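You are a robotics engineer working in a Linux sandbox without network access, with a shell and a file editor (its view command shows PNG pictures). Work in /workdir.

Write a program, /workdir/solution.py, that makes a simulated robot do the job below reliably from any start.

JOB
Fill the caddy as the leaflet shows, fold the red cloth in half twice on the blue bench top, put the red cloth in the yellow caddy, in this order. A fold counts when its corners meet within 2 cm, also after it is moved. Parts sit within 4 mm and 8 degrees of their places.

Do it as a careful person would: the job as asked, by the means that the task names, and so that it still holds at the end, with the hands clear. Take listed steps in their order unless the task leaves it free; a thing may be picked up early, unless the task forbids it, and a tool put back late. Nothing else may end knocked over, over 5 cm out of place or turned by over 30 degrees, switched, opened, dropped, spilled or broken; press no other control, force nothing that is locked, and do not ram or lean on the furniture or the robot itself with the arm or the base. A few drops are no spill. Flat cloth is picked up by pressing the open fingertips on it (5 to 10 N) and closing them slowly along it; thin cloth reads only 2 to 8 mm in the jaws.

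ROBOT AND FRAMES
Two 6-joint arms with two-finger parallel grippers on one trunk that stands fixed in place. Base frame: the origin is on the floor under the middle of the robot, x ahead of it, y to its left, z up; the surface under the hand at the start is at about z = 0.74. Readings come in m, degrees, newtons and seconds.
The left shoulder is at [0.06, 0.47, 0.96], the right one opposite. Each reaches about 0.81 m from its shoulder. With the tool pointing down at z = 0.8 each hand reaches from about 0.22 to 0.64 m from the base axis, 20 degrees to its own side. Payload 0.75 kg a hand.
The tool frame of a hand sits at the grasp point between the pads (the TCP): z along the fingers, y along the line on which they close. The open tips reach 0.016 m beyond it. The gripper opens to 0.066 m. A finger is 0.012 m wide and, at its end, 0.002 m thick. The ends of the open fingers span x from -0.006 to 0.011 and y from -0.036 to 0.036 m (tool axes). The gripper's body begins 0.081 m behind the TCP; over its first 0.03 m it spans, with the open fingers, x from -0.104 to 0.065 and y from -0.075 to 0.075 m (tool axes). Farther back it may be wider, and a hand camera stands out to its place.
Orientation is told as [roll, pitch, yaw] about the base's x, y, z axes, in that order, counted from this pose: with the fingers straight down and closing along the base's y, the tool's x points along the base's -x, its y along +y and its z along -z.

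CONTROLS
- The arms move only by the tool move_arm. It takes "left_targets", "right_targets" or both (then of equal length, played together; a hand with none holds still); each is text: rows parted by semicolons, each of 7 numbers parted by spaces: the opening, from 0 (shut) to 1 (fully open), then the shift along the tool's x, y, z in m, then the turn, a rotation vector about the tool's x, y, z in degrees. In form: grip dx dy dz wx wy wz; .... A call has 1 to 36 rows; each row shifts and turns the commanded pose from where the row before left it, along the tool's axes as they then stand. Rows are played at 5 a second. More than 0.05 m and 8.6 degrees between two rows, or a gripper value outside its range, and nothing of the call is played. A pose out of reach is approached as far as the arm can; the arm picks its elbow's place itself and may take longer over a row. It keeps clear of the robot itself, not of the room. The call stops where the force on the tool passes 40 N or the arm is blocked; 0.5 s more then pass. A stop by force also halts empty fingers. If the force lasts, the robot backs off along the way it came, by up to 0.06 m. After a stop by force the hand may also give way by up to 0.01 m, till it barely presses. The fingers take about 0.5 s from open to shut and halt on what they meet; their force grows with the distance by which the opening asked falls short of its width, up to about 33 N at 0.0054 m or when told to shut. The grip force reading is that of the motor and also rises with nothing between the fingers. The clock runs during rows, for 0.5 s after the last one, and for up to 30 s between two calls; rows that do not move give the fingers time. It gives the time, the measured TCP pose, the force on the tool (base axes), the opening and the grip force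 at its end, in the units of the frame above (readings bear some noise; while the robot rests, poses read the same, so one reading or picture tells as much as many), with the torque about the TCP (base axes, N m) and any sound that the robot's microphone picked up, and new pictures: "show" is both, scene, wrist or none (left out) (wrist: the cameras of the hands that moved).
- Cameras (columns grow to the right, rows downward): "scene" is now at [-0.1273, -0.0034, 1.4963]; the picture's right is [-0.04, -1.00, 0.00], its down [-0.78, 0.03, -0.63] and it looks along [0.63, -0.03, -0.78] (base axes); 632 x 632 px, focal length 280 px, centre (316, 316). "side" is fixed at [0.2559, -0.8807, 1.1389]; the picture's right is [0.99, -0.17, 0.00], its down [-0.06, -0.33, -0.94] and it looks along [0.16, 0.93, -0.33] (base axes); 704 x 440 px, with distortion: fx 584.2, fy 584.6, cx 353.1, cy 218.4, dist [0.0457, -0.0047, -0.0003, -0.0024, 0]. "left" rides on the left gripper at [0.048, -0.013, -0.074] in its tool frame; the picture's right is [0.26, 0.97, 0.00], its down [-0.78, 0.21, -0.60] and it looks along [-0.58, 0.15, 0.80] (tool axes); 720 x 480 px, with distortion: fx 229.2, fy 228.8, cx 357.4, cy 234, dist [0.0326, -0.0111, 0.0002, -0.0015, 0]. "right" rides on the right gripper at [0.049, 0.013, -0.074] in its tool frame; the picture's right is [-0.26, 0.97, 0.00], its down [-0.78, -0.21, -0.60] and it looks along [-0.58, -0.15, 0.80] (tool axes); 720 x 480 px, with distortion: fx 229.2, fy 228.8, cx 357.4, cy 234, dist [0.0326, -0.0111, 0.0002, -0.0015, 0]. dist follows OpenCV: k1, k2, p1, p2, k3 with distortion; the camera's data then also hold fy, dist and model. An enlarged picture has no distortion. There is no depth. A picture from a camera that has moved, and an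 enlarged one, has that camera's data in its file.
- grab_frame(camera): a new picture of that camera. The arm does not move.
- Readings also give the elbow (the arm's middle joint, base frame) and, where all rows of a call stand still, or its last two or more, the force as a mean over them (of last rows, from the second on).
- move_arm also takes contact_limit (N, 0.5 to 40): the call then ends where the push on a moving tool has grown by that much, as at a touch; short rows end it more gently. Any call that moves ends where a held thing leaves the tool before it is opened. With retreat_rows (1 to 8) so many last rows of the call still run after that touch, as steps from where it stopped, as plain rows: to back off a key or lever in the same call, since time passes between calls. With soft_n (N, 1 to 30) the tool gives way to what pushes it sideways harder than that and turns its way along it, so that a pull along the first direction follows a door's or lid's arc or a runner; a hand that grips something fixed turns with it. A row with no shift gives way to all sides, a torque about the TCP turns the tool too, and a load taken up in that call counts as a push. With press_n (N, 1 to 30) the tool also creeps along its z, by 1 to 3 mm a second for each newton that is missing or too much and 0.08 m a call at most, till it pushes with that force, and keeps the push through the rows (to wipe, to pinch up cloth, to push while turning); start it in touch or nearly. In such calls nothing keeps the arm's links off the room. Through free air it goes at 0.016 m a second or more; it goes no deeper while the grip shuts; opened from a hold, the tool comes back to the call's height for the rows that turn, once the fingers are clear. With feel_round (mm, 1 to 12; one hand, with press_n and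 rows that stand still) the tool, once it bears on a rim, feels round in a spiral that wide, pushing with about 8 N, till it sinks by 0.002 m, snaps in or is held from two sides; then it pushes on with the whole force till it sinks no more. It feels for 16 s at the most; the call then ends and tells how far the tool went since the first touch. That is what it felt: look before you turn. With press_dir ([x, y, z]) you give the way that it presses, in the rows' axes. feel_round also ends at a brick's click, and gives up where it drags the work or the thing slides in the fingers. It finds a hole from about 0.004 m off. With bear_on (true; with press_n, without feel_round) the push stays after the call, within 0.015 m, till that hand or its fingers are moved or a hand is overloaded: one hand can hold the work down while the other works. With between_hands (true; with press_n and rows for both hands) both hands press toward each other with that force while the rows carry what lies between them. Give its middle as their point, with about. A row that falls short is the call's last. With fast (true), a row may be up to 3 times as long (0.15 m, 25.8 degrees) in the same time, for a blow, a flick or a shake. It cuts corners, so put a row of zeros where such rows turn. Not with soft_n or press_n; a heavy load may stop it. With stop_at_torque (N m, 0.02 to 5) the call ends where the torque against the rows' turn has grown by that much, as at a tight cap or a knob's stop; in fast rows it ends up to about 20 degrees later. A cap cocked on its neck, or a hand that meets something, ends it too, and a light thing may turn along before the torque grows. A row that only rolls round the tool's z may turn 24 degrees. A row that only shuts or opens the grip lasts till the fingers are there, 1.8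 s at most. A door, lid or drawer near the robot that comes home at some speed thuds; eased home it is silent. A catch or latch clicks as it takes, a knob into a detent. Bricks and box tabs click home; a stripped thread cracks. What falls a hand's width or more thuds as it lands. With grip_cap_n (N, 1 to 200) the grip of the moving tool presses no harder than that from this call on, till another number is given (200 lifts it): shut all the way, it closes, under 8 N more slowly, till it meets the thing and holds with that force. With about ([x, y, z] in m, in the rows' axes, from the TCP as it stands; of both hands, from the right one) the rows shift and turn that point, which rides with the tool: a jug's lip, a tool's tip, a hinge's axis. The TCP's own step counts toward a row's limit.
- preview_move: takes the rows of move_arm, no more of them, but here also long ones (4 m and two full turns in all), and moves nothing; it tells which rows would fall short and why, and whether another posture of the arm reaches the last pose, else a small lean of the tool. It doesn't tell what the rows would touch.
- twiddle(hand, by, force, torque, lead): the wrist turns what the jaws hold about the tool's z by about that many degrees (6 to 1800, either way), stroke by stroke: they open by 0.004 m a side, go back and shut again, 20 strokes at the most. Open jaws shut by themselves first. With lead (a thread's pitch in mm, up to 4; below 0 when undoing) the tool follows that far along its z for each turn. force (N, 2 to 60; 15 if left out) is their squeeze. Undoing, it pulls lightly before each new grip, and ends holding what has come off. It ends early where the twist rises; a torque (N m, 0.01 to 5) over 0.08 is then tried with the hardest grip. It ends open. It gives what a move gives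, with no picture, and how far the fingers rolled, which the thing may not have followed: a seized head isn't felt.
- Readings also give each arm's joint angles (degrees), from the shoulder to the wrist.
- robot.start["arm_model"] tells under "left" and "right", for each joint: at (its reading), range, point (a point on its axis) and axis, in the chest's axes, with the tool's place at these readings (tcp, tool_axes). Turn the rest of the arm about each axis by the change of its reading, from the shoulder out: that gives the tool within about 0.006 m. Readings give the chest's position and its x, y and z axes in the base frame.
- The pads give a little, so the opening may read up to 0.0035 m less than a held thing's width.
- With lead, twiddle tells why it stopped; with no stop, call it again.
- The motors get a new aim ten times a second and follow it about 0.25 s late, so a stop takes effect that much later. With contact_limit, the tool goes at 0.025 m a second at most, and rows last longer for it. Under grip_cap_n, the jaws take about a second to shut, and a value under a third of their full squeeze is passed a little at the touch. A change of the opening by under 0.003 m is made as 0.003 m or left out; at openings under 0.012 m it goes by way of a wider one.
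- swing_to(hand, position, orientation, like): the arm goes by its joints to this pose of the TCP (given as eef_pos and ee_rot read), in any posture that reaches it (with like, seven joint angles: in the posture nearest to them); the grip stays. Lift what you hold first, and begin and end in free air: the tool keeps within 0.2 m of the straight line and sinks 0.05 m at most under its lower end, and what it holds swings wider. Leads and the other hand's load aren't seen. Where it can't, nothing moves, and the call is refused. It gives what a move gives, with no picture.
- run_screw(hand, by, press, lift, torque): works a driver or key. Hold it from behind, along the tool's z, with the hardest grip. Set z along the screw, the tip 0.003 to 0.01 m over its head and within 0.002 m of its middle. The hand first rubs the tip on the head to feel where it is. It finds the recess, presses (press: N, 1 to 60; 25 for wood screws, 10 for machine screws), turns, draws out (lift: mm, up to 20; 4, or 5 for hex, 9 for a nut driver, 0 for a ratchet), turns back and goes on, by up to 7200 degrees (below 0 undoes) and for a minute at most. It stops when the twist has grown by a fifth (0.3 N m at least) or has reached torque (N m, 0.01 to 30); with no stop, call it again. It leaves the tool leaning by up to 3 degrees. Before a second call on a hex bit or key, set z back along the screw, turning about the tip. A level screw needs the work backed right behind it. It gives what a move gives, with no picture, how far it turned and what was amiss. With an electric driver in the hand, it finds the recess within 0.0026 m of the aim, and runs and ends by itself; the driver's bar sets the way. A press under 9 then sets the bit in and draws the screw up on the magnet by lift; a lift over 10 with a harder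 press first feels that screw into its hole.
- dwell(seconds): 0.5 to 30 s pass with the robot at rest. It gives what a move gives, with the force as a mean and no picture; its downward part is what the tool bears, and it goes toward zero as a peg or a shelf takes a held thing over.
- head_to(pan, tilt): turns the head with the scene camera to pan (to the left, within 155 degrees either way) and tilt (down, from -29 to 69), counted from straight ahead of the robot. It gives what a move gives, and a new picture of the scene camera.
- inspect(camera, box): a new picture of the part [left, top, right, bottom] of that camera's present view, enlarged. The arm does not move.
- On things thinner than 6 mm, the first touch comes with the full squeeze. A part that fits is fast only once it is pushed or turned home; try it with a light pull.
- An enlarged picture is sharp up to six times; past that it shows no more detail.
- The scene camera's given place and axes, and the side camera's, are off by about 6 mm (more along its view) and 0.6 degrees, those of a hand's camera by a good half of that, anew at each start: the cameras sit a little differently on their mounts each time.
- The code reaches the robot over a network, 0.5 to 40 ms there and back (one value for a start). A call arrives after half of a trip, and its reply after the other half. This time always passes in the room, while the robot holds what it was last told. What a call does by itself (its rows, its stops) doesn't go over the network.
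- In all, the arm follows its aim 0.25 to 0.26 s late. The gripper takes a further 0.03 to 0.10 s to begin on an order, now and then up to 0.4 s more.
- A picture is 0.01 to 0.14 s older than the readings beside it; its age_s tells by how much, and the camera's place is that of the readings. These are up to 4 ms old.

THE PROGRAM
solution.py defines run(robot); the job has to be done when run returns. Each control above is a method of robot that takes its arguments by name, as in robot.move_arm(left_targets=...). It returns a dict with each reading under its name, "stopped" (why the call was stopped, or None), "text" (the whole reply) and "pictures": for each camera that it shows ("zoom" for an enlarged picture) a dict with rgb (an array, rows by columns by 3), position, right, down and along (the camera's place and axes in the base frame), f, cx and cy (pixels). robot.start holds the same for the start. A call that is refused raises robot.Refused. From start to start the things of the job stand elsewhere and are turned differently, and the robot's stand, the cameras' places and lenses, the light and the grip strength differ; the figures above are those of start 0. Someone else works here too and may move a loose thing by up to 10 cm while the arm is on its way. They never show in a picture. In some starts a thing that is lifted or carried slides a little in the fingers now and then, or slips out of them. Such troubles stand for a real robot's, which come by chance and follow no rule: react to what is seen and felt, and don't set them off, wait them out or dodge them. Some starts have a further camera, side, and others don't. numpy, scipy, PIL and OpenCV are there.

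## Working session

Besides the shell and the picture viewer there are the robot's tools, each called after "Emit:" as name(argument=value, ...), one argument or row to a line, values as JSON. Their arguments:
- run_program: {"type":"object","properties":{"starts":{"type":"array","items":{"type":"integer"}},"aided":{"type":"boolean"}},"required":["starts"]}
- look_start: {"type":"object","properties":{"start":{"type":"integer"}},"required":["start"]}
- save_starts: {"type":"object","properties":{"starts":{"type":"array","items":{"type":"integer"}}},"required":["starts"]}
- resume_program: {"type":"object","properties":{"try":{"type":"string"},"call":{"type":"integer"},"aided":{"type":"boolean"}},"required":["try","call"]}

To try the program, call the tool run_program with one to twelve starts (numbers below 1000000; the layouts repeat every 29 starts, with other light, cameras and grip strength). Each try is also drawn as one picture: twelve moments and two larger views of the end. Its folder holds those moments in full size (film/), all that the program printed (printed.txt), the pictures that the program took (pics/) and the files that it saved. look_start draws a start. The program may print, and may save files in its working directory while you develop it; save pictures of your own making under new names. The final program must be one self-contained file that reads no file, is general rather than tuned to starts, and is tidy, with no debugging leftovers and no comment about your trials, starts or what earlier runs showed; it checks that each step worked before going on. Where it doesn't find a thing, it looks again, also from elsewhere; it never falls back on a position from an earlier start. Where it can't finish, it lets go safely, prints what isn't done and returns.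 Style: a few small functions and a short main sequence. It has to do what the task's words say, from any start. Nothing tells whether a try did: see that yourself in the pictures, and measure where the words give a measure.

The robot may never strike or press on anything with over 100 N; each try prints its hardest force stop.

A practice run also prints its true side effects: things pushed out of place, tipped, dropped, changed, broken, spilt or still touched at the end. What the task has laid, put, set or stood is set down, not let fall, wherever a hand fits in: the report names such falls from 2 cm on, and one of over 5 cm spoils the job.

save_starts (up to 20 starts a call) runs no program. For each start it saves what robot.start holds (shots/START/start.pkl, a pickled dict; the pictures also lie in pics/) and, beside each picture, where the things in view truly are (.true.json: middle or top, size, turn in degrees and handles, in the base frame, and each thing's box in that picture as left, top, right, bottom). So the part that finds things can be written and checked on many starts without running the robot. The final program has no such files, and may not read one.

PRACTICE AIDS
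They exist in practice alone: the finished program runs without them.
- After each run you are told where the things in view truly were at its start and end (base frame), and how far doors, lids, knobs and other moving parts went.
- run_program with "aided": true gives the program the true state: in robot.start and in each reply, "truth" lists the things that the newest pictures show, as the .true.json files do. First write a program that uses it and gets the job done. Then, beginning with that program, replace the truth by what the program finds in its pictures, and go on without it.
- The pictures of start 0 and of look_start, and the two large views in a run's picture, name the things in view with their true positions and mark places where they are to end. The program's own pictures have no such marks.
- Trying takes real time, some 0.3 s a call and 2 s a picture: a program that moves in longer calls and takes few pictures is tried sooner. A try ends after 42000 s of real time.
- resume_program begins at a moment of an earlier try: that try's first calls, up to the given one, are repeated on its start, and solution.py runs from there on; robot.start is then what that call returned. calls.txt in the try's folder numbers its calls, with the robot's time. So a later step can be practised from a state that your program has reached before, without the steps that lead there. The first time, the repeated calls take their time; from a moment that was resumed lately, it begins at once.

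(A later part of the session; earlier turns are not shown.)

```bash
cd /workdir && cat src/d_fill.py
```

```text
# ---------------------------------------------------------------- filling the caddy

CARRY = 0.135                       # how far a part is lifted to pass over the others
BODY = list(itertools.product(np.linspace(-0.11, 0.07, 13), np.linspace(-0.08, 0.08, 12), [-0.081]))   # the gripper's underside


def corners_round(part, pose, margin):
    reach = part.radius + margin
    return apply(pose, list(itertools.product((-reach, reach), (-reach, reach), (-0.01, part.height + 0.005))))


def seat(caddy, part):
    """A part's pose in its hole."""
    return caddy @ frame(origin=(*HOLES[part.name][:2], FLOOR))


def grasp(part, foot, yaw, tilt):
    return tool_pose(foot + UP * part.grip, yaw, tilt)


def placing(goal, grip, yaw):
    """The tool's pose, at about that yaw, that puts a part on the goal; grip is the tool's pose in the part's frame."""
    return goal @ frame(turn(UP * (yaw + np.pi / 2 - heading((goal @ grip)[:, 1])))) @ grip


def work_area(cell):
    y = cell.caddy[1, 3]
    return np.array(list(itertools.product((0.2, 0.7), (y - 0.36, y + 0.5), (BENCH, BENCH + 0.12))))


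def overview(cell):
    """A scene picture of the work area; if the caddy has been moved, it is found anew."""
    cell.clear()
    if abs(cell.reply["head pan, tilt"][0]) > 5:
        cell.turn_head(0)
    view, corners = cell.scene(work_area(cell)), caddy_corners(cell.caddy)
    eye, _, met = fit_caddy(view, cell.caddy, (0.003, 0.005))
    keep('over',view,cell.right,PARTS[0],T=dict(TRUTH),G=getattr(cell,'G',None)) #DEV
    print('over',met.sum(),np.abs(view.pixel(corners, eye) - view.pixel(corners)).max().round(1)) #DEV
    if met.sum() < 80 or np.abs(view.pixel(corners, eye) - view.pixel(corners)).max() > 3:
        survey(cell)
        view = cell.scene(work_area(cell))
    return view


def lookouts(cell, view):
    """Pictures to search in, each with its camera: the scene's, then the hands' from above."""
    yield view, cell.scene
    for arm, aside, tilt in ((cell.right, 0, 15), (cell.left, 0.35, 15), (cell.right, 0.05, -10)):
        y = np.clip(cell.caddy[1, 3] + aside, arm.shoulder[1] - 0.4, arm.shoulder[1] + 0.4)
        arm.swing(arm.raised(tool_pose((0.3, y, 1.1), 0, rad(tilt)), 0))
        yield arm.look(work_area(cell)), arm.look
        arm.park()


def seated(cell, part):
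    """Whether a part's cap shows where it belongs, to one of the cameras."""
    goal = seat(cell.caddy, part)
    for _, camera in lookouts(cell, None):
        view = camera(corners_round(part, goal, 0.03))
        cover = coverage(view, colours(view) == part.cap, goal[None, :3, 3], UP,
                         np.linspace(part.cap_foot + 0.003, part.height, 5), np.linspace(-0.6, 0.6, 5) * part.cap_radius)
        print('seated',part.name,cover,err(cell,part,goal)) #DEV
        if cover[0] > 0.3:
            return True
    return False


def locate(cell, scene, part):
    """The pose of a part that stands, or else lies."""
    for attitudes, spread in ((UPRIGHT, (0.012, 0.012, 0.003)), (LYING, (0.003, 0.008, 0.008))):
        for view, camera in lookouts(cell, scene):
            for guess in find_part(view, part, attitudes):
                close = camera(corners_round(part, guess, 0.03))
                for lean in (0.003, 0.06) if attitudes is UPRIGHT else (0.1,):
                    pose, share = fit_part(close, part, guess, (*spread, lean, lean))
                    keep('cand',close,cell.right,part,fit=pose,guess=guess,G=getattr(cell,'G',None)) #DEV
                    print('cand',part.name,lean,round(share,2),pose[:3,3],pose[:3,2]) #DEV
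                    if share > 0.47:
                        return settled(part, pose)
    raise Trouble(f"the {part.name} isn't seen anywhere")


def awkwardness(arm, part, foot, yaw, tilt):
    """How awkward it is to hold a standing part in this way; inf if the arm can't."""
    pose = grasp(part, foot, yaw, tilt)
    swerve, stretch = np.arccos(np.cos(yaw - arm.bearing(foot))), arm.stretch(shifted(pose, UP * 0.04))
    bend = arm.bend(pose @ frame(origin=(0, 0, -0.055)))
    if swerve > rad(160) - 2 * tilt * (tilt > rad(20)) or not 0.2 + 0.25 * np.sin(tilt) < stretch <= STRETCH or bend < 0.12:
        return np.inf
    to_eye = unit(((pose @ arm.mount)[:3, 3] - foot)[:2])
    ways = [(seat(arm.cell.caddy, other)[:3, 3] - foot)[:2] for other in PARTS[:PARTS.index(part)]]
    hidden = any(norm(way) < 0.055 and unit(way) @ to_eye > 0.7 for way in ways)
    strain = 10 * max(0, stretch - 0.555) + 2 * max(0, 0.35 - bend)
    return tilt + swerve * (0.05 + tilt) + strain + hidden


def plan(arm, part, start, goal, tilts):
    """The least awkward way to move a part between two points: the tool's pose in the part's frame and its yaw
    at the goal. None if there is no way."""
    yaws, ways = rad(np.arange(0, 360, 10)), []
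    for tilt in rad(tilts):
        costs = np.array([[awkwardness(arm, part, foot, yaw, tilt) for yaw in yaws] for foot in (start, goal)])
        ways.append((costs.min(1).sum(), tilt, *yaws[costs.argmin(1)]))
    cost, tilt, yaw, end_yaw = min(ways)
    return (grasp(part, 0, yaw, tilt), end_yaw) if cost < np.inf else None


def free_spots(cell, view):
    """Points of the bench and of the caddy's bay with nothing near them."""
    tones = colours(view)
    bench = np.array(list(itertools.product(np.arange(0.28, 0.56, 0.02), np.arange(-0.7, 0.3, 0.02), [BENCH])))
    bay = apply(cell.caddy, list(itertools.product((-0.09, -0.06, -0.03), (-0.08, -0.04, 0, 0.04, 0.08), [FLOOR])))
    round_them = [along(angle) * reach for angle in rad(np.arange(0, 360, 20)) for reach in (0.01, 0.022, 0.034)]
    return np.concatenate([spots[sample(np.float32(tones == colour), view.pixel(spots[:, None] + round_them)).min(1) > 0.5]
                           for spots, colour in ((bench, "bench"), (bay, "yellow"))])


def choose_move(cell, spots, part, foot):
    """Arm, goal, grip and last yaw for a standing part: into the hole if that can be done, else to a better place."""
    goal = seat(cell.caddy, part)
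    for arm in (cell.right, cell.left):
        way = plan(arm, part, foot, goal[:3, 3], range(0, 31, 5))
        if way and (arm is cell.right or arm.stretch(placing(goal, *way)) < 0.56):
            return arm, goal, *way
    top = UP * (part.grip + 0.04)
    arm = min(cell.arms, key=lambda arm: arm.least_tilt(foot + top) + (arm is cell.left) * 0.1)

    def by_way_of(spot):
        """The lean that the move to a spot needs, and how awkward it is to set down there and to take up again."""
        tilt, again = max(arm.least_tilt(at + top) for at in (foot, spot)), cell.right.least_tilt(spot + top)
        if tilt + again == np.inf:
            return np.inf, tilt
        return (min(awkwardness(arm, part, spot, arm.bearing(spot) + swerve, tilt) for swerve in (-0.5, 0, 0.5))
                + 2 * awkwardness(cell.right, part, spot, cell.right.bearing(spot), again)
                + 0.2 * norm(spot - foot) + 5 * max(0, 0.33 - spot[0])), tilt

    costs, tilts = np.reshape([by_way_of(spot) for spot in spots], (-1, 2)).T
    for i in np.argsort(costs)[:np.isfinite(costs).sum()]:
        way = plan(arm, part, foot, spots[i], np.degrees(tilts[i]) + np.arange(0, 7, 2))
        if way:
            return arm, frame(origin=spots[i]), *way
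    raise Trouble(f"no arm can move the {part.name}")


def choose_rescue(cell, spots, part, pose, view):
    """The same for a part that has fallen over. Leaning fingers stand it up by its cap;
    where they have no room, it is first taken by its body and laid elsewhere."""
    busy = np.float32(~np.isin(colours(view), ("bench", "yellow")))
    busy = cv2.blur(view.blank(busy, corners_round(part, pose, 0.005)), (7, 7))
    by_cap = [tip_pose((0.6 * part.cap_radius, 0, part.cap_foot + 0.004), 0, tilt) for tilt in rad([60, 70])]
    by_body = [tip_pose((0.6 * part.radius, 0, 0.6 * part.shoulder), 0, tilt, roll)
               for tilt in rad([90, 70, 110]) for roll in (0, np.pi)]
    places = [frame(turn(UP * yaw), spot) for spot in sorted(spots, key=lambda spot: norm(spot - pose[:3, 3]))
              for yaw in rad(np.arange(0, 360, 30))]

    def works(arm, hand):
        body = apply(hand, BODY)
        crowded = (sample(busy, view.pixel(body)[None])[0] > 0.5) & (body[:, 2] < BENCH + 0.095)
        return not crowded.any() and arm.manages(hand) and arm.manages(arm.raised(hand, CARRY))

    def beds(arm):
        for place in places:
            near = [place @ frame(LYING[i]) @ frame(origin=(-part.radius, 0, -part.height / 2)) for i in (0, -3, 3)]
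            ends = apply(near[0], [UP * 0, UP * part.height])
            if norm(spots[:, None] - ends, axis=2).min(0).max() < 0.027 and all(works(arm, bed @ by_cap[0]) for bed in near):
                yield near[0]

    for grip, arm in itertools.product(by_cap + by_body, (cell.right, cell.left)):
        if works(arm, pose @ grip):
            for goal in places if grip[2, 3] > part.shoulder else beds(arm):
                if works(arm, goal @ grip):
                    return arm, goal, grip, heading((goal @ grip)[:, 1]) - np.pi / 2
    raise Trouble(f"no arm can pick up the fallen {part.name}")


def take(arm, part, pose, grip):
    """Grip a part, with the tool at that pose in its frame, and lift it."""
    hover = pose @ grip @ frame(origin=(0, 0, -0.055))
    width = 2 * (part.cap_radius if grip[2, 3] > part.shoulder else part.radius)
    arm.swing(arm.raised(hover, 0.06 if pose[2, 2] > 0.5 else 0.13))
    arm.grip = width / 0.066 + 0.33
    arm.move(hover)
    view = arm.look(corners_round(part, pose, 0.025))
    seen, share = fit_near(view, part, pose)
    keep('take',view,arm,part,fit=seen,guess=pose) #DEV
    print('take',part.name,arm.side,round(share,2),(gap(pose,seen)*U).round(1)) #DEV
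    if share < 0.45:
        raise Trouble(f"the {part.name} is no longer there")
    goal = settled(part, seen) @ grip @ frame(origin=(-0.0015, 0, 0))
    arm.move(goal @ frame(origin=(0, 0, -0.012)), step=0.02)
    arm.settle(goal, 0.0025, 3)
    arm.jaws(*np.arange(arm.grip - 0.07, (width - 0.002) / 0.066, -0.055), 0, 0, grip_cap_n=25)
    say(arm,'shut',goal) #DEV
    if not width - 0.005 < arm.reading("finger_gap") < 2 * part.radius + 0.004:
        raise Trouble(f"the fingers missed the {part.name}")
    hand = arm.hand()
    arm.held = inv(hand) @ settled(part, seen)
    arm.move(shifted(hand, UP * 0.034), arm.raised(hand, CARRY), step=0.015)


def sight_held(arm, part, sightings, points=()):
    """Measure how the part lies in the fingers, in a picture that also holds the points.
    Reflections and edges behind it can mislead, so the sighting nearest to the others counts."""
    hand = arm.hand()
    view = arm.look([*corners_round(part, hand @ arm.held, 0.02), *points])
    pose, share = fit_part(view, part, hand @ arm.held, (0.004, 0.004, 0.004, 0.03, 0.03))
    slid, more = fit_part(view, part, hand @ arm.held, (0.008, 0.008, 0.02, 0.25, 0.25))
    print('held',TRUTH.get(N[part.name],{}).get('tilt'),round(share,2),round(more,2),(twist(inv(hand@arm.held)@pose)*U).round(1),(twist(inv(hand@arm.held)@slid)*U).round(1),'foot',(apply(inv(hand),pose[:3,3])*1e3).round(1),'cap',(apply(inv(hand)@pose,UP*part.grip)*1e3).round(1)) #DEV
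    keep('held',view,arm,part,fit=pose,guess=hand@arm.held) #DEV
    if max(share, more) < 0.45:
        raise Trouble(f"the {part.name} isn't seen in the fingers")
    if more > share + 0.12:
        sightings.clear()
        pose = slid
    sightings.insert(0, inv(hand) @ pose)
    arm.held = min(sightings, key=lambda held: sum(norm((held - other)[:3, 3]) for other in sightings))
    return view


def sight_hole(arm, part, goal, sightings):
    """Look at the held part over the caddy. Gives its seat as the arm would go to it, if enough of the caddy shows."""
    caddy = arm.cell.caddy
    view = sight_held(arm, part, sightings, corners_round(part, seat(caddy, part), 0.04)[::2] + UP * RIM)
    eye, _, met = fit_caddy(view, caddy)
    print('hole',met.sum(),(gap(view.pose,eye)*U).round(1),((seat(view.pose @ inv(eye) @ caddy, part)-goal)[:3,3]*1e3).round(1)) #DEV
    return seat(view.pose @ inv(eye) @ caddy, part) if met.sum() >= 20 else goal


def hold_over(arm, goal, yaw, height):
    return arm.raised(placing(goal, inv(arm.held), yaw), height)


def lower(arm, goal, mouth):
    """Lower the held part's foot to the goal, or till it meets something; it is brought dead on line
    at the height of the hole's mouth. Gives the height that is left."""
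    lagging, foot = 0, (arm.hand() @ arm.held)[:3, 3]
    for _ in range(40):
        miss, height = goal[:3, 3] - foot, foot[2] - goal[2, 3]
        if height < 0.001 or lagging > 0.0045:
            break
        inside = height < mouth - 0.005
        off_line = 0 < height - mouth < 0.005 and norm(miss[:2]) > 0.0006 and lagging < 0.002
        drop = min(height, 0.005) if inside else 0 if off_line else 0.002
        due = foot + arm.creep(arm.held[:3, 3], np.r_[miss[:2] * (0 if inside else 0.8), -drop])
        foot = (arm.hand() @ arm.held)[:3, 3]
        lagging = max(0, 0.9 * lagging + foot[2] - due[2])
        print('  low',((foot-goal[:3,3])*1e3).round(1),drop,round(lagging*1e3,1),arm.reading('force')) #DEV
    return foot[2] - goal[2, 3]


def let_go(arm, room):
    """Open by so much and withdraw."""
    arm.jaws(*np.minimum((np.r_[0.003, 0.007, room] + arm.reading("finger_gap")) / 0.066, 1))
    arm.held, hand = None, arm.hand()
    arm.move(arm.raised(hand, 0.035), arm.raised(hand, 0.09), step=0.015)


def feel_in(arm, goal):
    """Feel round for the hole with a part that bears on its rim. Gives the height that is left."""
    arm.cell.call("move_arm", **{f"{arm.side}_targets": "0 0 0 0 0 0 0; 0 0 0 0 0 0 0"},
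                  press_n=5, feel_round=4, press_dir=(-arm.hand()[2, :3]).tolist())
    arm.aim, arm.stopped = arm.read(), True
    return (arm.hand() @ arm.held - goal)[2, 3]


def insert(arm, part, yaw):
    """Put the held part into its hole."""
    goal, mouth = seat(arm.cell.caddy, part), RIM - FLOOR
    arm.carry(hold_over(arm, goal, yaw, CARRY))
    for attempt in range(4):
        sightings = [arm.held]
        for height in (0.055, 0.035 - 0.004 * attempt, 0.012):
            arm.move(hold_over(arm, goal, yaw, mouth + height), step=0.015)
            goal = sight_hole(arm, part, goal, sightings)
        left = lower(arm, goal, mouth)
        print('left',part.name,round(left*1e3,1)) #DEV
        if left > 0.012:
            left = feel_in(arm, goal)
            print('felt-in',part.name,round(left*1e3,1)) #DEV
        if left < 0.012:
            return let_go(arm, 0.011)
        arm.move(arm.raised(arm.hand(), 0.03), step=0.01)
    raise Trouble(f"the {part.name} doesn't go into its hole")


def set_down(arm, part, goal, yaw):
    """Set the held part down on the bench."""
    arm.carry(hold_over(arm, goal, yaw, CARRY))
    sightings = [arm.held]
    for height in (0.06, 0.03):
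        arm.move(hold_over(arm, goal, yaw, height), step=0.015)
        with contextlib.suppress(Trouble):
            sight_held(arm, part, sightings)
    arm.move(hold_over(arm, goal, yaw, 0.014), step=0.015)
    lower(arm, frame(origin=(*(arm.hand() @ arm.held)[:2, 3], goal[2, 3] - 0.02)), -1)
    if TRUTH: arm.cell.scene(corners_round(part,goal,.03)); print('stood',part.name,err(arm.cell,part,goal)) #DEV
    let_go(arm, 0.028)


def recover(arm, part, spots):
    """After a mishap: stand what the hand still holds on a free spot, and withdraw."""
    with contextlib.suppress(Trouble):
        if arm.held is not None and arm.reading("finger_gap") > 0.008:
            hand = arm.hand()
            arm.move(arm.raised(hand, 0.034), arm.raised(hand, 0.08), step=0.015)
            for spot in sorted(spots, key=lambda spot: norm(spot - hand[:3, 3])):
                if arm.reaches(shifted(placing(frame(origin=spot), inv(arm.held), arm.bearing(spot)), UP * 0.04)):
                    return set_down(arm, part, frame(origin=spot), arm.bearing(spot))
    if arm.held is not None and arm.reading("finger_gap") > 0.008:
        raise Trouble(f"the {part.name} can't be put down")
    let_go(arm, 0.015)


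def stow(cell, part):
    """Bring a part into its hole, by way of the bench where no one grip reaches both places."""
    view = overview(cell)
    for _ in range(7):
        spots, pose = free_spots(cell, view), locate(cell, view, part)
        print('loc',part.name,pose[:3,3],err(cell,part,pose)) #DEV
        arm, goal, grip, yaw = (choose_move(cell, spots, part, pose[:3, 3]) if pose[2, 2] > 0.5 else
                                choose_rescue(cell, spots, part, pose, view))
        print('plan',arm.side,goal[:3,3],np.degrees([np.arccos(-grip[2,2]),heading((pose@grip)[:,1])-np.pi/2,yaw]).round(),'LYING'*int(pose[2,2]<.5)) #DEV
        direct = np.allclose(goal, seat(cell.caddy, part))
        try:
            take(arm, part, pose, grip)
            insert(arm, part, yaw) if direct else set_down(arm, part, goal, yaw)
        except Trouble as trouble:
            print(f"{trouble}; trying again")
            recover(arm, part, spots)
            direct = False
        view = overview(cell)
        if direct and seated(cell, part):
            return
        cell.clear()
    raise Trouble(f"the {part.name} isn't in its hole")


def fill(cell):
    for part in PARTS:
        stow(cell, part)
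```

```bash
cd /workdir && cat src/c_arm.py
```

```text
# ---------------------------------------------------------------- the arms

JOINTS = [0, 1, 3, 4, 5, 6]
STRETCH = 0.588                     # the wrist's greatest working distance from the shoulder
STIFFNESS = np.array([43, 150, 130, 10, 37, 10])   # of the joints, N m per radian
WRIST = 0.2                         # from the wrist to the TCP


class Arm:
    """One arm. It learns how the true hand differs from the readings and makes up for friction."""

    def __init__(self, cell, side):
        self.cell, self.side = cell, side
        model, chest = cell.reply["arm_model"][side], np.array(cell.reply["chest position"])
        self.pivots = np.array(model["point"])[JOINTS] + chest
        self.axes = unit(np.array(model["axis"])[JOINTS])
        self.zero = rad(model["at"])[JOINTS]
        self.limits = rad(model["range"])[JOINTS]
        self.rest = frame(Rotation.from_matrix(np.transpose(model["tool_axes"])).as_matrix(), model["tcp"] + chest)
        self.shoulder = self.pivots[1]
        self.aim = self.read()
        self.mount = inv(self.aim) @ cell.lenses[side].told
        # Errors: six joint offsets, the camera's mount, and the arm's place in the scene camera's frame.
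        self.errors = np.zeros(16)
        self.doubt = np.diag(np.square([0.01, 0.012, 0.02, 0.04, 0.03, 0.04, *MOUNT_SPREAD, 0.011, 0.011, 0.002, 0.01]))
        self.leaning = np.zeros(6)  # the way each joint moved last
        self.stopped = False
        self.grip = 1.0
        self.held = None            # the pose of a held part in the tool's frame

    def reading(self, name):
        return self.cell.reply[f"{self.side}_{name}"]

    def read(self):
        axes = Rotation.from_euler("xyz", self.reading("ee_rot"), degrees=True).as_matrix()
        return frame(axes @ DOWN, self.reading("eef_pos"))

    def chain(self, angles):
        """The tool's pose at these joint angles, and its Jacobian."""
        pose, pivots, axes = np.eye(4), [], []
        for pivot, axis, spin in zip(self.pivots, self.axes, turn(self.axes * (angles - self.zero)[:, None])):
            pivots.append(apply(pose, pivot))
            axes.append(pose[:3, :3] @ axis)
            pose = pose @ frame(spin, pivot - spin @ pivot)
        pose = pose @ self.rest
        return pose, np.c_[np.cross(axes, pose[:3, 3] - pivots), axes].T

    def solve(self, goal, angles):
        """Joint angles near the given ones that reach the goal, or come within a centimetre of it."""
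        for damping in np.repeat([1e-6, 1e-3], 30):
            pose, jacobian = self.chain(angles)
            miss = gap(pose, goal)
            if norm(miss) < 2e-5:
                return angles
            step = np.linalg.solve(jacobian.T @ jacobian + damping * np.eye(6), jacobian.T @ miss)
            angles = angles + step * min(1, 0.3 / norm(step))
        if norm(miss) > 0.01:
            raise Trouble(f"the {self.side} hand can't reach {goal[:3, 3].round(2)}")
        return angles

    def angles(self):
        return self.solve(self.read(), rad(self.reading("joint angles"))[JOINTS])

    def stand(self, errors):
        return frame(turn(UP * errors[15]), errors[12:15] + self.shoulder) @ frame(origin=-self.shoulder)

    def hand(self, angles=None, errors=None):
        """The true pose of the tool."""
        errors = self.errors if errors is None else errors
        return self.stand(errors) @ self.chain((self.angles() if angles is None else angles) + errors[:6])[0]

    def tip(self):
        return (self.hand() @ TIP)[:3, 3]

    def eye(self, angles=None, errors=None):
        """The true pose of the hand's camera."""
        return self.hand(angles, errors) @ self.mount @ nudge((self.errors if errors is None else errors)[6:12])

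    def motors(self, goal, near):
        """The joint readings at which the tool truly is at the goal."""
        return self.solve(inv(self.stand(self.errors)) @ goal, near + self.errors[:6]) - self.errors[:6]

    def learn(self, mismatch, noise):
        """Update the errors so that a measurement's mismatch shrinks (a Kalman step)."""
        miss, slope = slopes(mismatch, self.errors)
        gain = self.doubt @ slope.T @ inv(slope @ self.doubt @ slope.T + noise)
        self.errors = self.errors - gain @ miss
        self.doubt = self.doubt - gain @ slope @ self.doubt + np.diag([1e-6] * 6 + [0] * 10)

    def learn_eye(self, eye, information):
        angles = self.angles()
        self.learn(lambda errors: twist(inv(eye) @ self.eye(angles, errors)),
                   inv(information + np.eye(6)) + np.diag(np.repeat([0.0008, 0.0025], 3) ** 2))

    def lag(self, angles, leaning):
        """How far the joints rest from their aims, by weight and by friction."""
        lever = norm(self.chain(angles)[0][:2, 3] - self.shoulder[:2]) - 0.05 * abs(np.sin(angles[[1, 2, 4]].sum()))
        sag = np.array([0, 2.8 * lever, 0.35, 0, 0, 0])
        return rad(sag - leaning * np.array([0.13, 0.15 + 1.8 * lever, 0.55, 0.2, 0.3, 0.25]))

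    def bearing(self, point):
        return heading(point - self.shoulder)

    def stretch(self, pose):
        return norm(pose[:3, 3] - WRIST * pose[:3, 2] - self.shoulder)

    def reaches(self, pose):
        return self.stretch(pose) <= STRETCH

    def bend(self, pose):
        """The sine of the angle by which the tool points below the forearm; near 0 the wrist would spin."""
        wrist = pose[:3, 3] - WRIST * pose[:3, 2] - self.shoulder
        slope = np.arcsin(wrist[2] / norm(wrist)) - np.arccos(min(norm(wrist) / 0.6, 1))
        return unit(wrist[:2]) @ pose[:2, 2] * np.sin(slope) - pose[2, 2] * np.cos(slope)

    def least_tilt(self, point):
        """The least lean from straight down with which the tool reaches a point (inf: it can't)."""
        return next((tilt for tilt in rad(np.arange(0, 71, 2))
                     if self.reaches(tool_pose(point, self.bearing(point), tilt))), np.inf)

    def raised(self, pose, height):
        """A pose lifted by some height, and drawn toward the shoulder as far as the arm needs."""
        pose = shifted(pose, UP * height)
        while not self.reaches(pose):
            pose = shifted(pose, -0.005 * along(self.bearing(pose[:3, 3])))
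        return pose

    def eased(self, pose):
        """A pose leaned about its fingertips as far as the arm needs to reach it."""
        axis = unit(np.cross(pose[:3, 2], pose[:3, 3] - self.shoulder))
        for angle in rad(np.arange(70)):
            if self.reaches(leaned(pose, axis * angle)):
                return leaned(pose, axis * angle)
        raise Trouble(f"the {self.side} hand can't reach {pose[:3, 3].round(2)}")

    def aims(self, path):
        """The poses to command so that the tool truly follows a path."""
        angles = self.angles()
        bias = 0 if self.stopped else angles - self.solve(self.aim, angles) - self.lag(angles, self.leaning)
        aims = []
        for pose in path:
            ahead = self.motors(pose, angles)
            self.leaning = np.where(np.abs(ahead - angles) > rad(0.04), np.sign(ahead - angles), self.leaning)
            angles = ahead
            aims.append(self.chain(angles - self.lag(angles, self.leaning) - bias)[0])
        return aims

    def move(self, *goals, **options):
        return self.cell.move({self: goals}, **options)

    def settle(self, goal, within=0.002, tries=4):
        for _ in range(tries):
            if norm(gap(self.hand(), goal) * np.repeat([1, 0.1], 3)) < within:
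                break
            self.move(goal)

    def jaws(self, *openings, **options):
        """Work the fingers, one row for each opening, while the tool stays."""
        return self.cell.play({self: [(self.aim, opening) for opening in openings]}, **options)

    def loaded(self, aim, force):
        """The aim with which the soft joints push by a further force."""
        angles = self.solve(aim, self.angles())
        return self.chain(angles + force @ self.chain(angles)[1][:3] / STIFFNESS)[0]

    def press(self, pose, newtons, way=-UP):
        """Bear on the bench with the fingertips of a pose, learning where it is. Gives the aim without the push."""
        for _ in range(5):
            self.settle(shifted(pose, -way * 0.012), 0.003)
            self.move(pose, step=0.004)
            light = self.aim
            self.touched=self.hand() #DEV
            self.cell.play({self: [(self.loaded(light, way * newtons * share), self.grip) for share in (0.4, 0.7, 1, 1)]})
            angles, miss = self.angles(), (self.hand() - pose) @ TIP
            print('felt',way[1:],mm(miss[:3,3]),self.reading('force')) #DEV
            self.learn(lambda errors: way @ ((self.hand(angles, errors) - pose) @ TIP)[:3, 3:], [[0.001 ** 2]])
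            if abs(way @ miss[:3, 3]) < 0.0025:
                return light
            self.cell.play({self: [(light, self.grip)]})
        raise Trouble(f"the {self.side} hand doesn't find the bench")

    def creep(self, point, shift):
        """Shift a point of the tool by a few millimetres, without reversing the shoulder or elbow.
        Gives the shift that is due."""
        angles = self.angles()
        pose, jacobian = self.chain(angles + self.errors[:6])
        lever = jacobian[:3] + np.cross(jacobian[3:].T, pose[:3, :3] @ point).T
        step = np.linalg.solve(jacobian, [0, 0, shift[2], 0, 0, 0])
        onward = np.where(np.isin(range(6), (1, 2)) & (step * self.leaning < 0), 0, step)
        if 0.4 * shift[2] ** 2 < lever[2] @ onward * shift[2] < 2 * shift[2] ** 2:
            step = onward
        sideways = lever[:2, [0, 4]]
        step[[0, 4]] += np.linalg.solve(sideways.T @ sideways + 0.005 * np.eye(2), sideways.T @ (shift - lever @ step)[:2])
        before, self.leaning = self.leaning, np.where(np.abs(step) > rad(0.03), np.sign(step), self.leaning)
        slack = 0.8 * (self.lag(angles, before) - self.lag(angles, self.leaning))
        self.cell.play({self: [(self.chain(self.solve(self.aim, angles) + step + slack)[0], self.grip)]})
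        return lever @ step

    def posture(self, goal):
        """The joint readings for a pose, with the elbow up and all joints within their ranges."""
        side = 1 if self.side == "left" else -1
        bearing = self.bearing(goal[:3, 3])
        spin = (bearing - heading(goal[:3, 1]) + 1.5 * np.pi) % (2 * np.pi) - np.pi
        angles = self.motors(goal, np.array([-side * bearing, 0.4, 1.3, 0, 1.2, -side * spin]))
        if np.any(np.abs(angles - self.limits.mean(1)) > np.diff(self.limits)[:, 0] / 2 - rad(4)):
            raise Trouble(f"the {self.side} arm has no posture for {goal[:3, 3].round(2)}")
        return angles

    def manages(self, pose):
        """Whether the arm holds a pose with ease, its wrist well bent."""
        try:
            return 0.2 < self.stretch(pose) <= STRETCH and self.posture(pose)[4] > rad(18)
        except Trouble:
            return False

    def swing(self, goal):
        """Go through free air to a pose, by the joints; this also tells the arm's aim anew."""
        angles = self.posture(goal)
        self.leaning = np.sign(angles - self.angles())
        aim = self.chain(angles - self.lag(angles, self.leaning))[0]
        euler = Rotation.from_matrix(aim[:3, :3] @ DOWN).as_euler("xyz", degrees=True)
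        try:
            self.cell.call("swing_to", hand=self.side, position=aim[:3, 3].tolist(), orientation=euler.tolist(),
                           like=np.insert(np.degrees(angles), 2, 0).tolist())
            self.aim, self.stopped = aim, False
        except self.cell.robot.Refused:
            self.carry(goal)

    def carry(self, goal):
        """Go gently to a pose by the joints, never below the lower end."""
        start, end = self.angles(), self.posture(goal)
        count = int(np.abs(end - start).max() / rad(5)) + 2
        path = [self.hand(angles) for angles in np.linspace(start, end, count)]
        low = min(path[0][2, 3], goal[2, 3])
        self.move(*(shifted(pose, UP * max(0, low - pose[2, 3])) for pose in path[1:]))

    def park(self):
        side = 1 if self.side == "left" else -1
        aside = tool_pose((0.27, 0.62 * side, 1.08), rad(35 * side))
        if norm(gap(self.hand(), aside)[:3]) > 0.05:
            self.swing(aside)

    def look(self, points=None):
        """A picture of the hand's camera, enlarged on the points if any are given."""
        view = self.cell.picture(self.side, self.eye(), points)
        view.pose = self.eye()
        return view

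    def sight_fingers(self):
        """Learn how the camera sits, from the open fingers in its picture. Tells whether they were seen clearly."""
        x, information, met = fit_fingers(self.look(), self.mount)
        print('fingers',self.side,met.mean().round(2),(x*U).round(1)) #DEV
        if met.mean() > 0.7:
            self.learn(lambda errors: errors[6:12] - x, inv(information + np.eye(6)) + np.diag(np.square(MOUNT_SPREAD / 6)))
        return met.mean() > 0.7

    def sight(self, fit, least, within, points=None):
        """Measure the camera's pose on the caddy; learn from it if enough edges are met and the pose is near enough."""
        view = self.look(points)
        eye, information, met = fit(view, self.cell.caddy)
        print('calib',self.side,met.sum(),(gap(view.pose,eye)*U).round(1)) #DEV
        if met.sum() >= least and norm(gap(view.pose, eye)[:3]) < within:
            self.learn_eye(eye, information)


def short_rows(rows):
    """Each arm's list of (pose, opening), with long steps cut into those that a call allows."""
    short, aims = {arm: [] for arm in rows}, [arm.aim for arm in rows]
    for row in zip(*rows.values()):
        steps = [gap(aim, pose) for aim, (pose, _) in zip(aims, row)]
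        parts = 1 + int(max(max(norm(step[:3]) / 0.049, norm(step[3:]) / rad(8.4)) for step in steps))
        for arm, aim, (pose, opening) in zip(rows, aims, row):
            short[arm] += [(blend(aim, pose, (i + 1) / parts), opening) for i in range(parts)]
        aims = [pose for pose, _ in row]
    return short


def row_text(aim, rows):
    steps = [twist(inv(a) @ b) * np.repeat([1, 180 / np.pi], 3) for a, b in itertools.pairwise([aim, *(pose for pose, _ in rows)])]
    return ";".join(" ".join(f"{value:.5f}" for value in [opening, *step]) for step, (_, opening) in zip(steps, rows))


class Cell:
    """The robot and what it knows of the bench."""

    def __init__(self, robot):
        self.robot, self.reply = robot, robot.start
        self.lenses = {name: View(picture) for name, picture in robot.start["pictures"].items()}
        self.left, self.right = self.arms = [Arm(self, side) for side in ("left", "right")]
        self.scene_error = np.eye(4)
        self.caddy = None           # its pose

    def call(self, control, **arguments):
        reply = getattr(self.robot, control)(**arguments)
        if "left_eef_pos" in reply:
            self.reply = reply
        return reply

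    def picture(self, camera, pose, points):
        if points is None:
            return View(self.call("grab_frame", camera=camera)["pictures"][camera])
        self.lenses[camera].pose = pose
        return View(self.call("inspect", camera=camera, box=self.lenses[camera].box(points))["pictures"]["zoom"])

    def scene(self, points=None):
        """A picture of the scene camera, enlarged on the points if any are given."""
        view = self.picture("scene", self.scene_error @ self.lenses["scene"].told, points)
        view.pose = self.scene_error @ view.told
        return view

    def clear(self):
        """Take the empty hands out of the scene camera's view."""
        for arm in self.arms:
            if arm.grip > 0:
                arm.park()

    def turn_head(self, pan):
        """Turn the scene camera, which keeps the error of its mount. Gives its picture."""
        before, view = self.lenses["scene"].told, View(self.call("head_to", pan=pan, tilt=50)["pictures"]["scene"])
        self.scene_error = view.told @ inv(before) @ self.scene_error @ before @ inv(view.told)
        self.lenses["scene"], view.pose = view, self.scene_error @ view.told
        return view

    def play(self, rows, **options):
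        """Command each arm's list of (pose, opening). Cloth that gathers in the fingers can end a call
        as if it had left them; then the rest is played anew."""
        for _ in range(20):
            rows = short_rows(rows)
            count = min(36, *map(len, rows.values()))
            reply = self.call("move_arm", **options,
                              **{f"{arm.side}_targets": row_text(arm.aim, rows[arm][:count]) for arm in rows})
            stop = reply["stopped"]
            if any(float(miss) > 0.005 for miss in re.findall(r"short by ([\d.]+) m", reply["text"])):
                stop = "a hand has fallen short of its aim"
            for arm in rows:
                aim, arm.grip = rows[arm][count - 1]
                arm.aim, arm.stopped = arm.read() if stop else aim, bool(stop)
            if stop and ("left the tool" not in stop or any(arm.held is not None for arm in rows)):
                raise Trouble(stop)
            done = min(int(re.search(r"\d+", stop)[0]), count) - 1 if stop else count
            rows = {arm: todo[done:] for arm, todo in rows.items()}
            if not all(rows.values()):
                return
        raise Trouble("the cloth keeps slipping")

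    def move(self, goals, step=0.035, **options):
        """Take arms together along straight lines through their lists of true poses."""
        paths, starts = {arm: [] for arm in goals}, [arm.hand() for arm in goals]
        for ends in zip(*goals.values()):
            steps = [gap(a, b) for a, b in zip(starts, ends)]
            parts = 1 + int(max(max(norm(s[:3]) / step, norm(s[3:]) / rad(7)) for s in steps))
            for arm, a, b in zip(goals, starts, ends):
                paths[arm] += [blend(a, b, (i + 1) / parts) for i in range(parts)]
            starts = ends
        return self.play({arm: [(aim, arm.grip) for aim in arm.aims(path)] for arm, path in paths.items()}, **options)


def caddy_corners(caddy, margin=0.0):
    return apply(caddy, list(itertools.product((-0.13 - margin, 0.13 + margin), (-0.124 - margin, 0.124 + margin), (0, RIM))))


def survey(cell):
    """Find the caddy, and level the scene camera on it."""
    cell.clear()
    for pan in (0, -20, 20):
        with contextlib.suppress(Trouble):
            seen = find_caddy(cell.scene(caddy_corners(spot_caddy(cell.turn_head(pan)), 0.05)))
            cell.caddy = on_bench(seen[:3, 3], heading(seen[:, 0]))
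            cell.scene_error = cell.caddy @ inv(seen) @ cell.scene_error
            return
    raise Trouble("the caddy isn't seen")


def calibrate(arm):
    """Look at the fingers, and at the caddy from several postures, to learn the arm's errors."""
    middle, mount_known = arm.cell.caddy[:3, 3], False
    bearing, distance = arm.bearing(middle), min(norm((middle - arm.shoulder)[:2]), 0.68)
    arm.jaws(1)
    for height, back, swerve, spin, margin in ((0.28, 0.1, 0, 0, 0.08), (0.2, 0.06, 0.12, -50, 0.05),
                                               (0.2, 0.06, -0.12, 50, 0.04), (0.24, 0.2, 0, 0, 0.04)):
        point = on_bench(arm.shoulder + along(bearing + swerve) * (distance - back))[:3, 3] + UP * height
        tilt = max(min(np.arctan2(norm((middle - point)[:2]), height) - rad(25), rad(36)), arm.least_tilt(point))
        arm.swing(arm.eased(tool_pose(point, heading(middle - point), tilt) @ frame(turn(UP * rad(spin)))))
        mount_known = mount_known or arm.sight_fingers()
        arm.sight(search_caddy, 140, 0.06, caddy_corners(arm.cell.caddy, margin))
```

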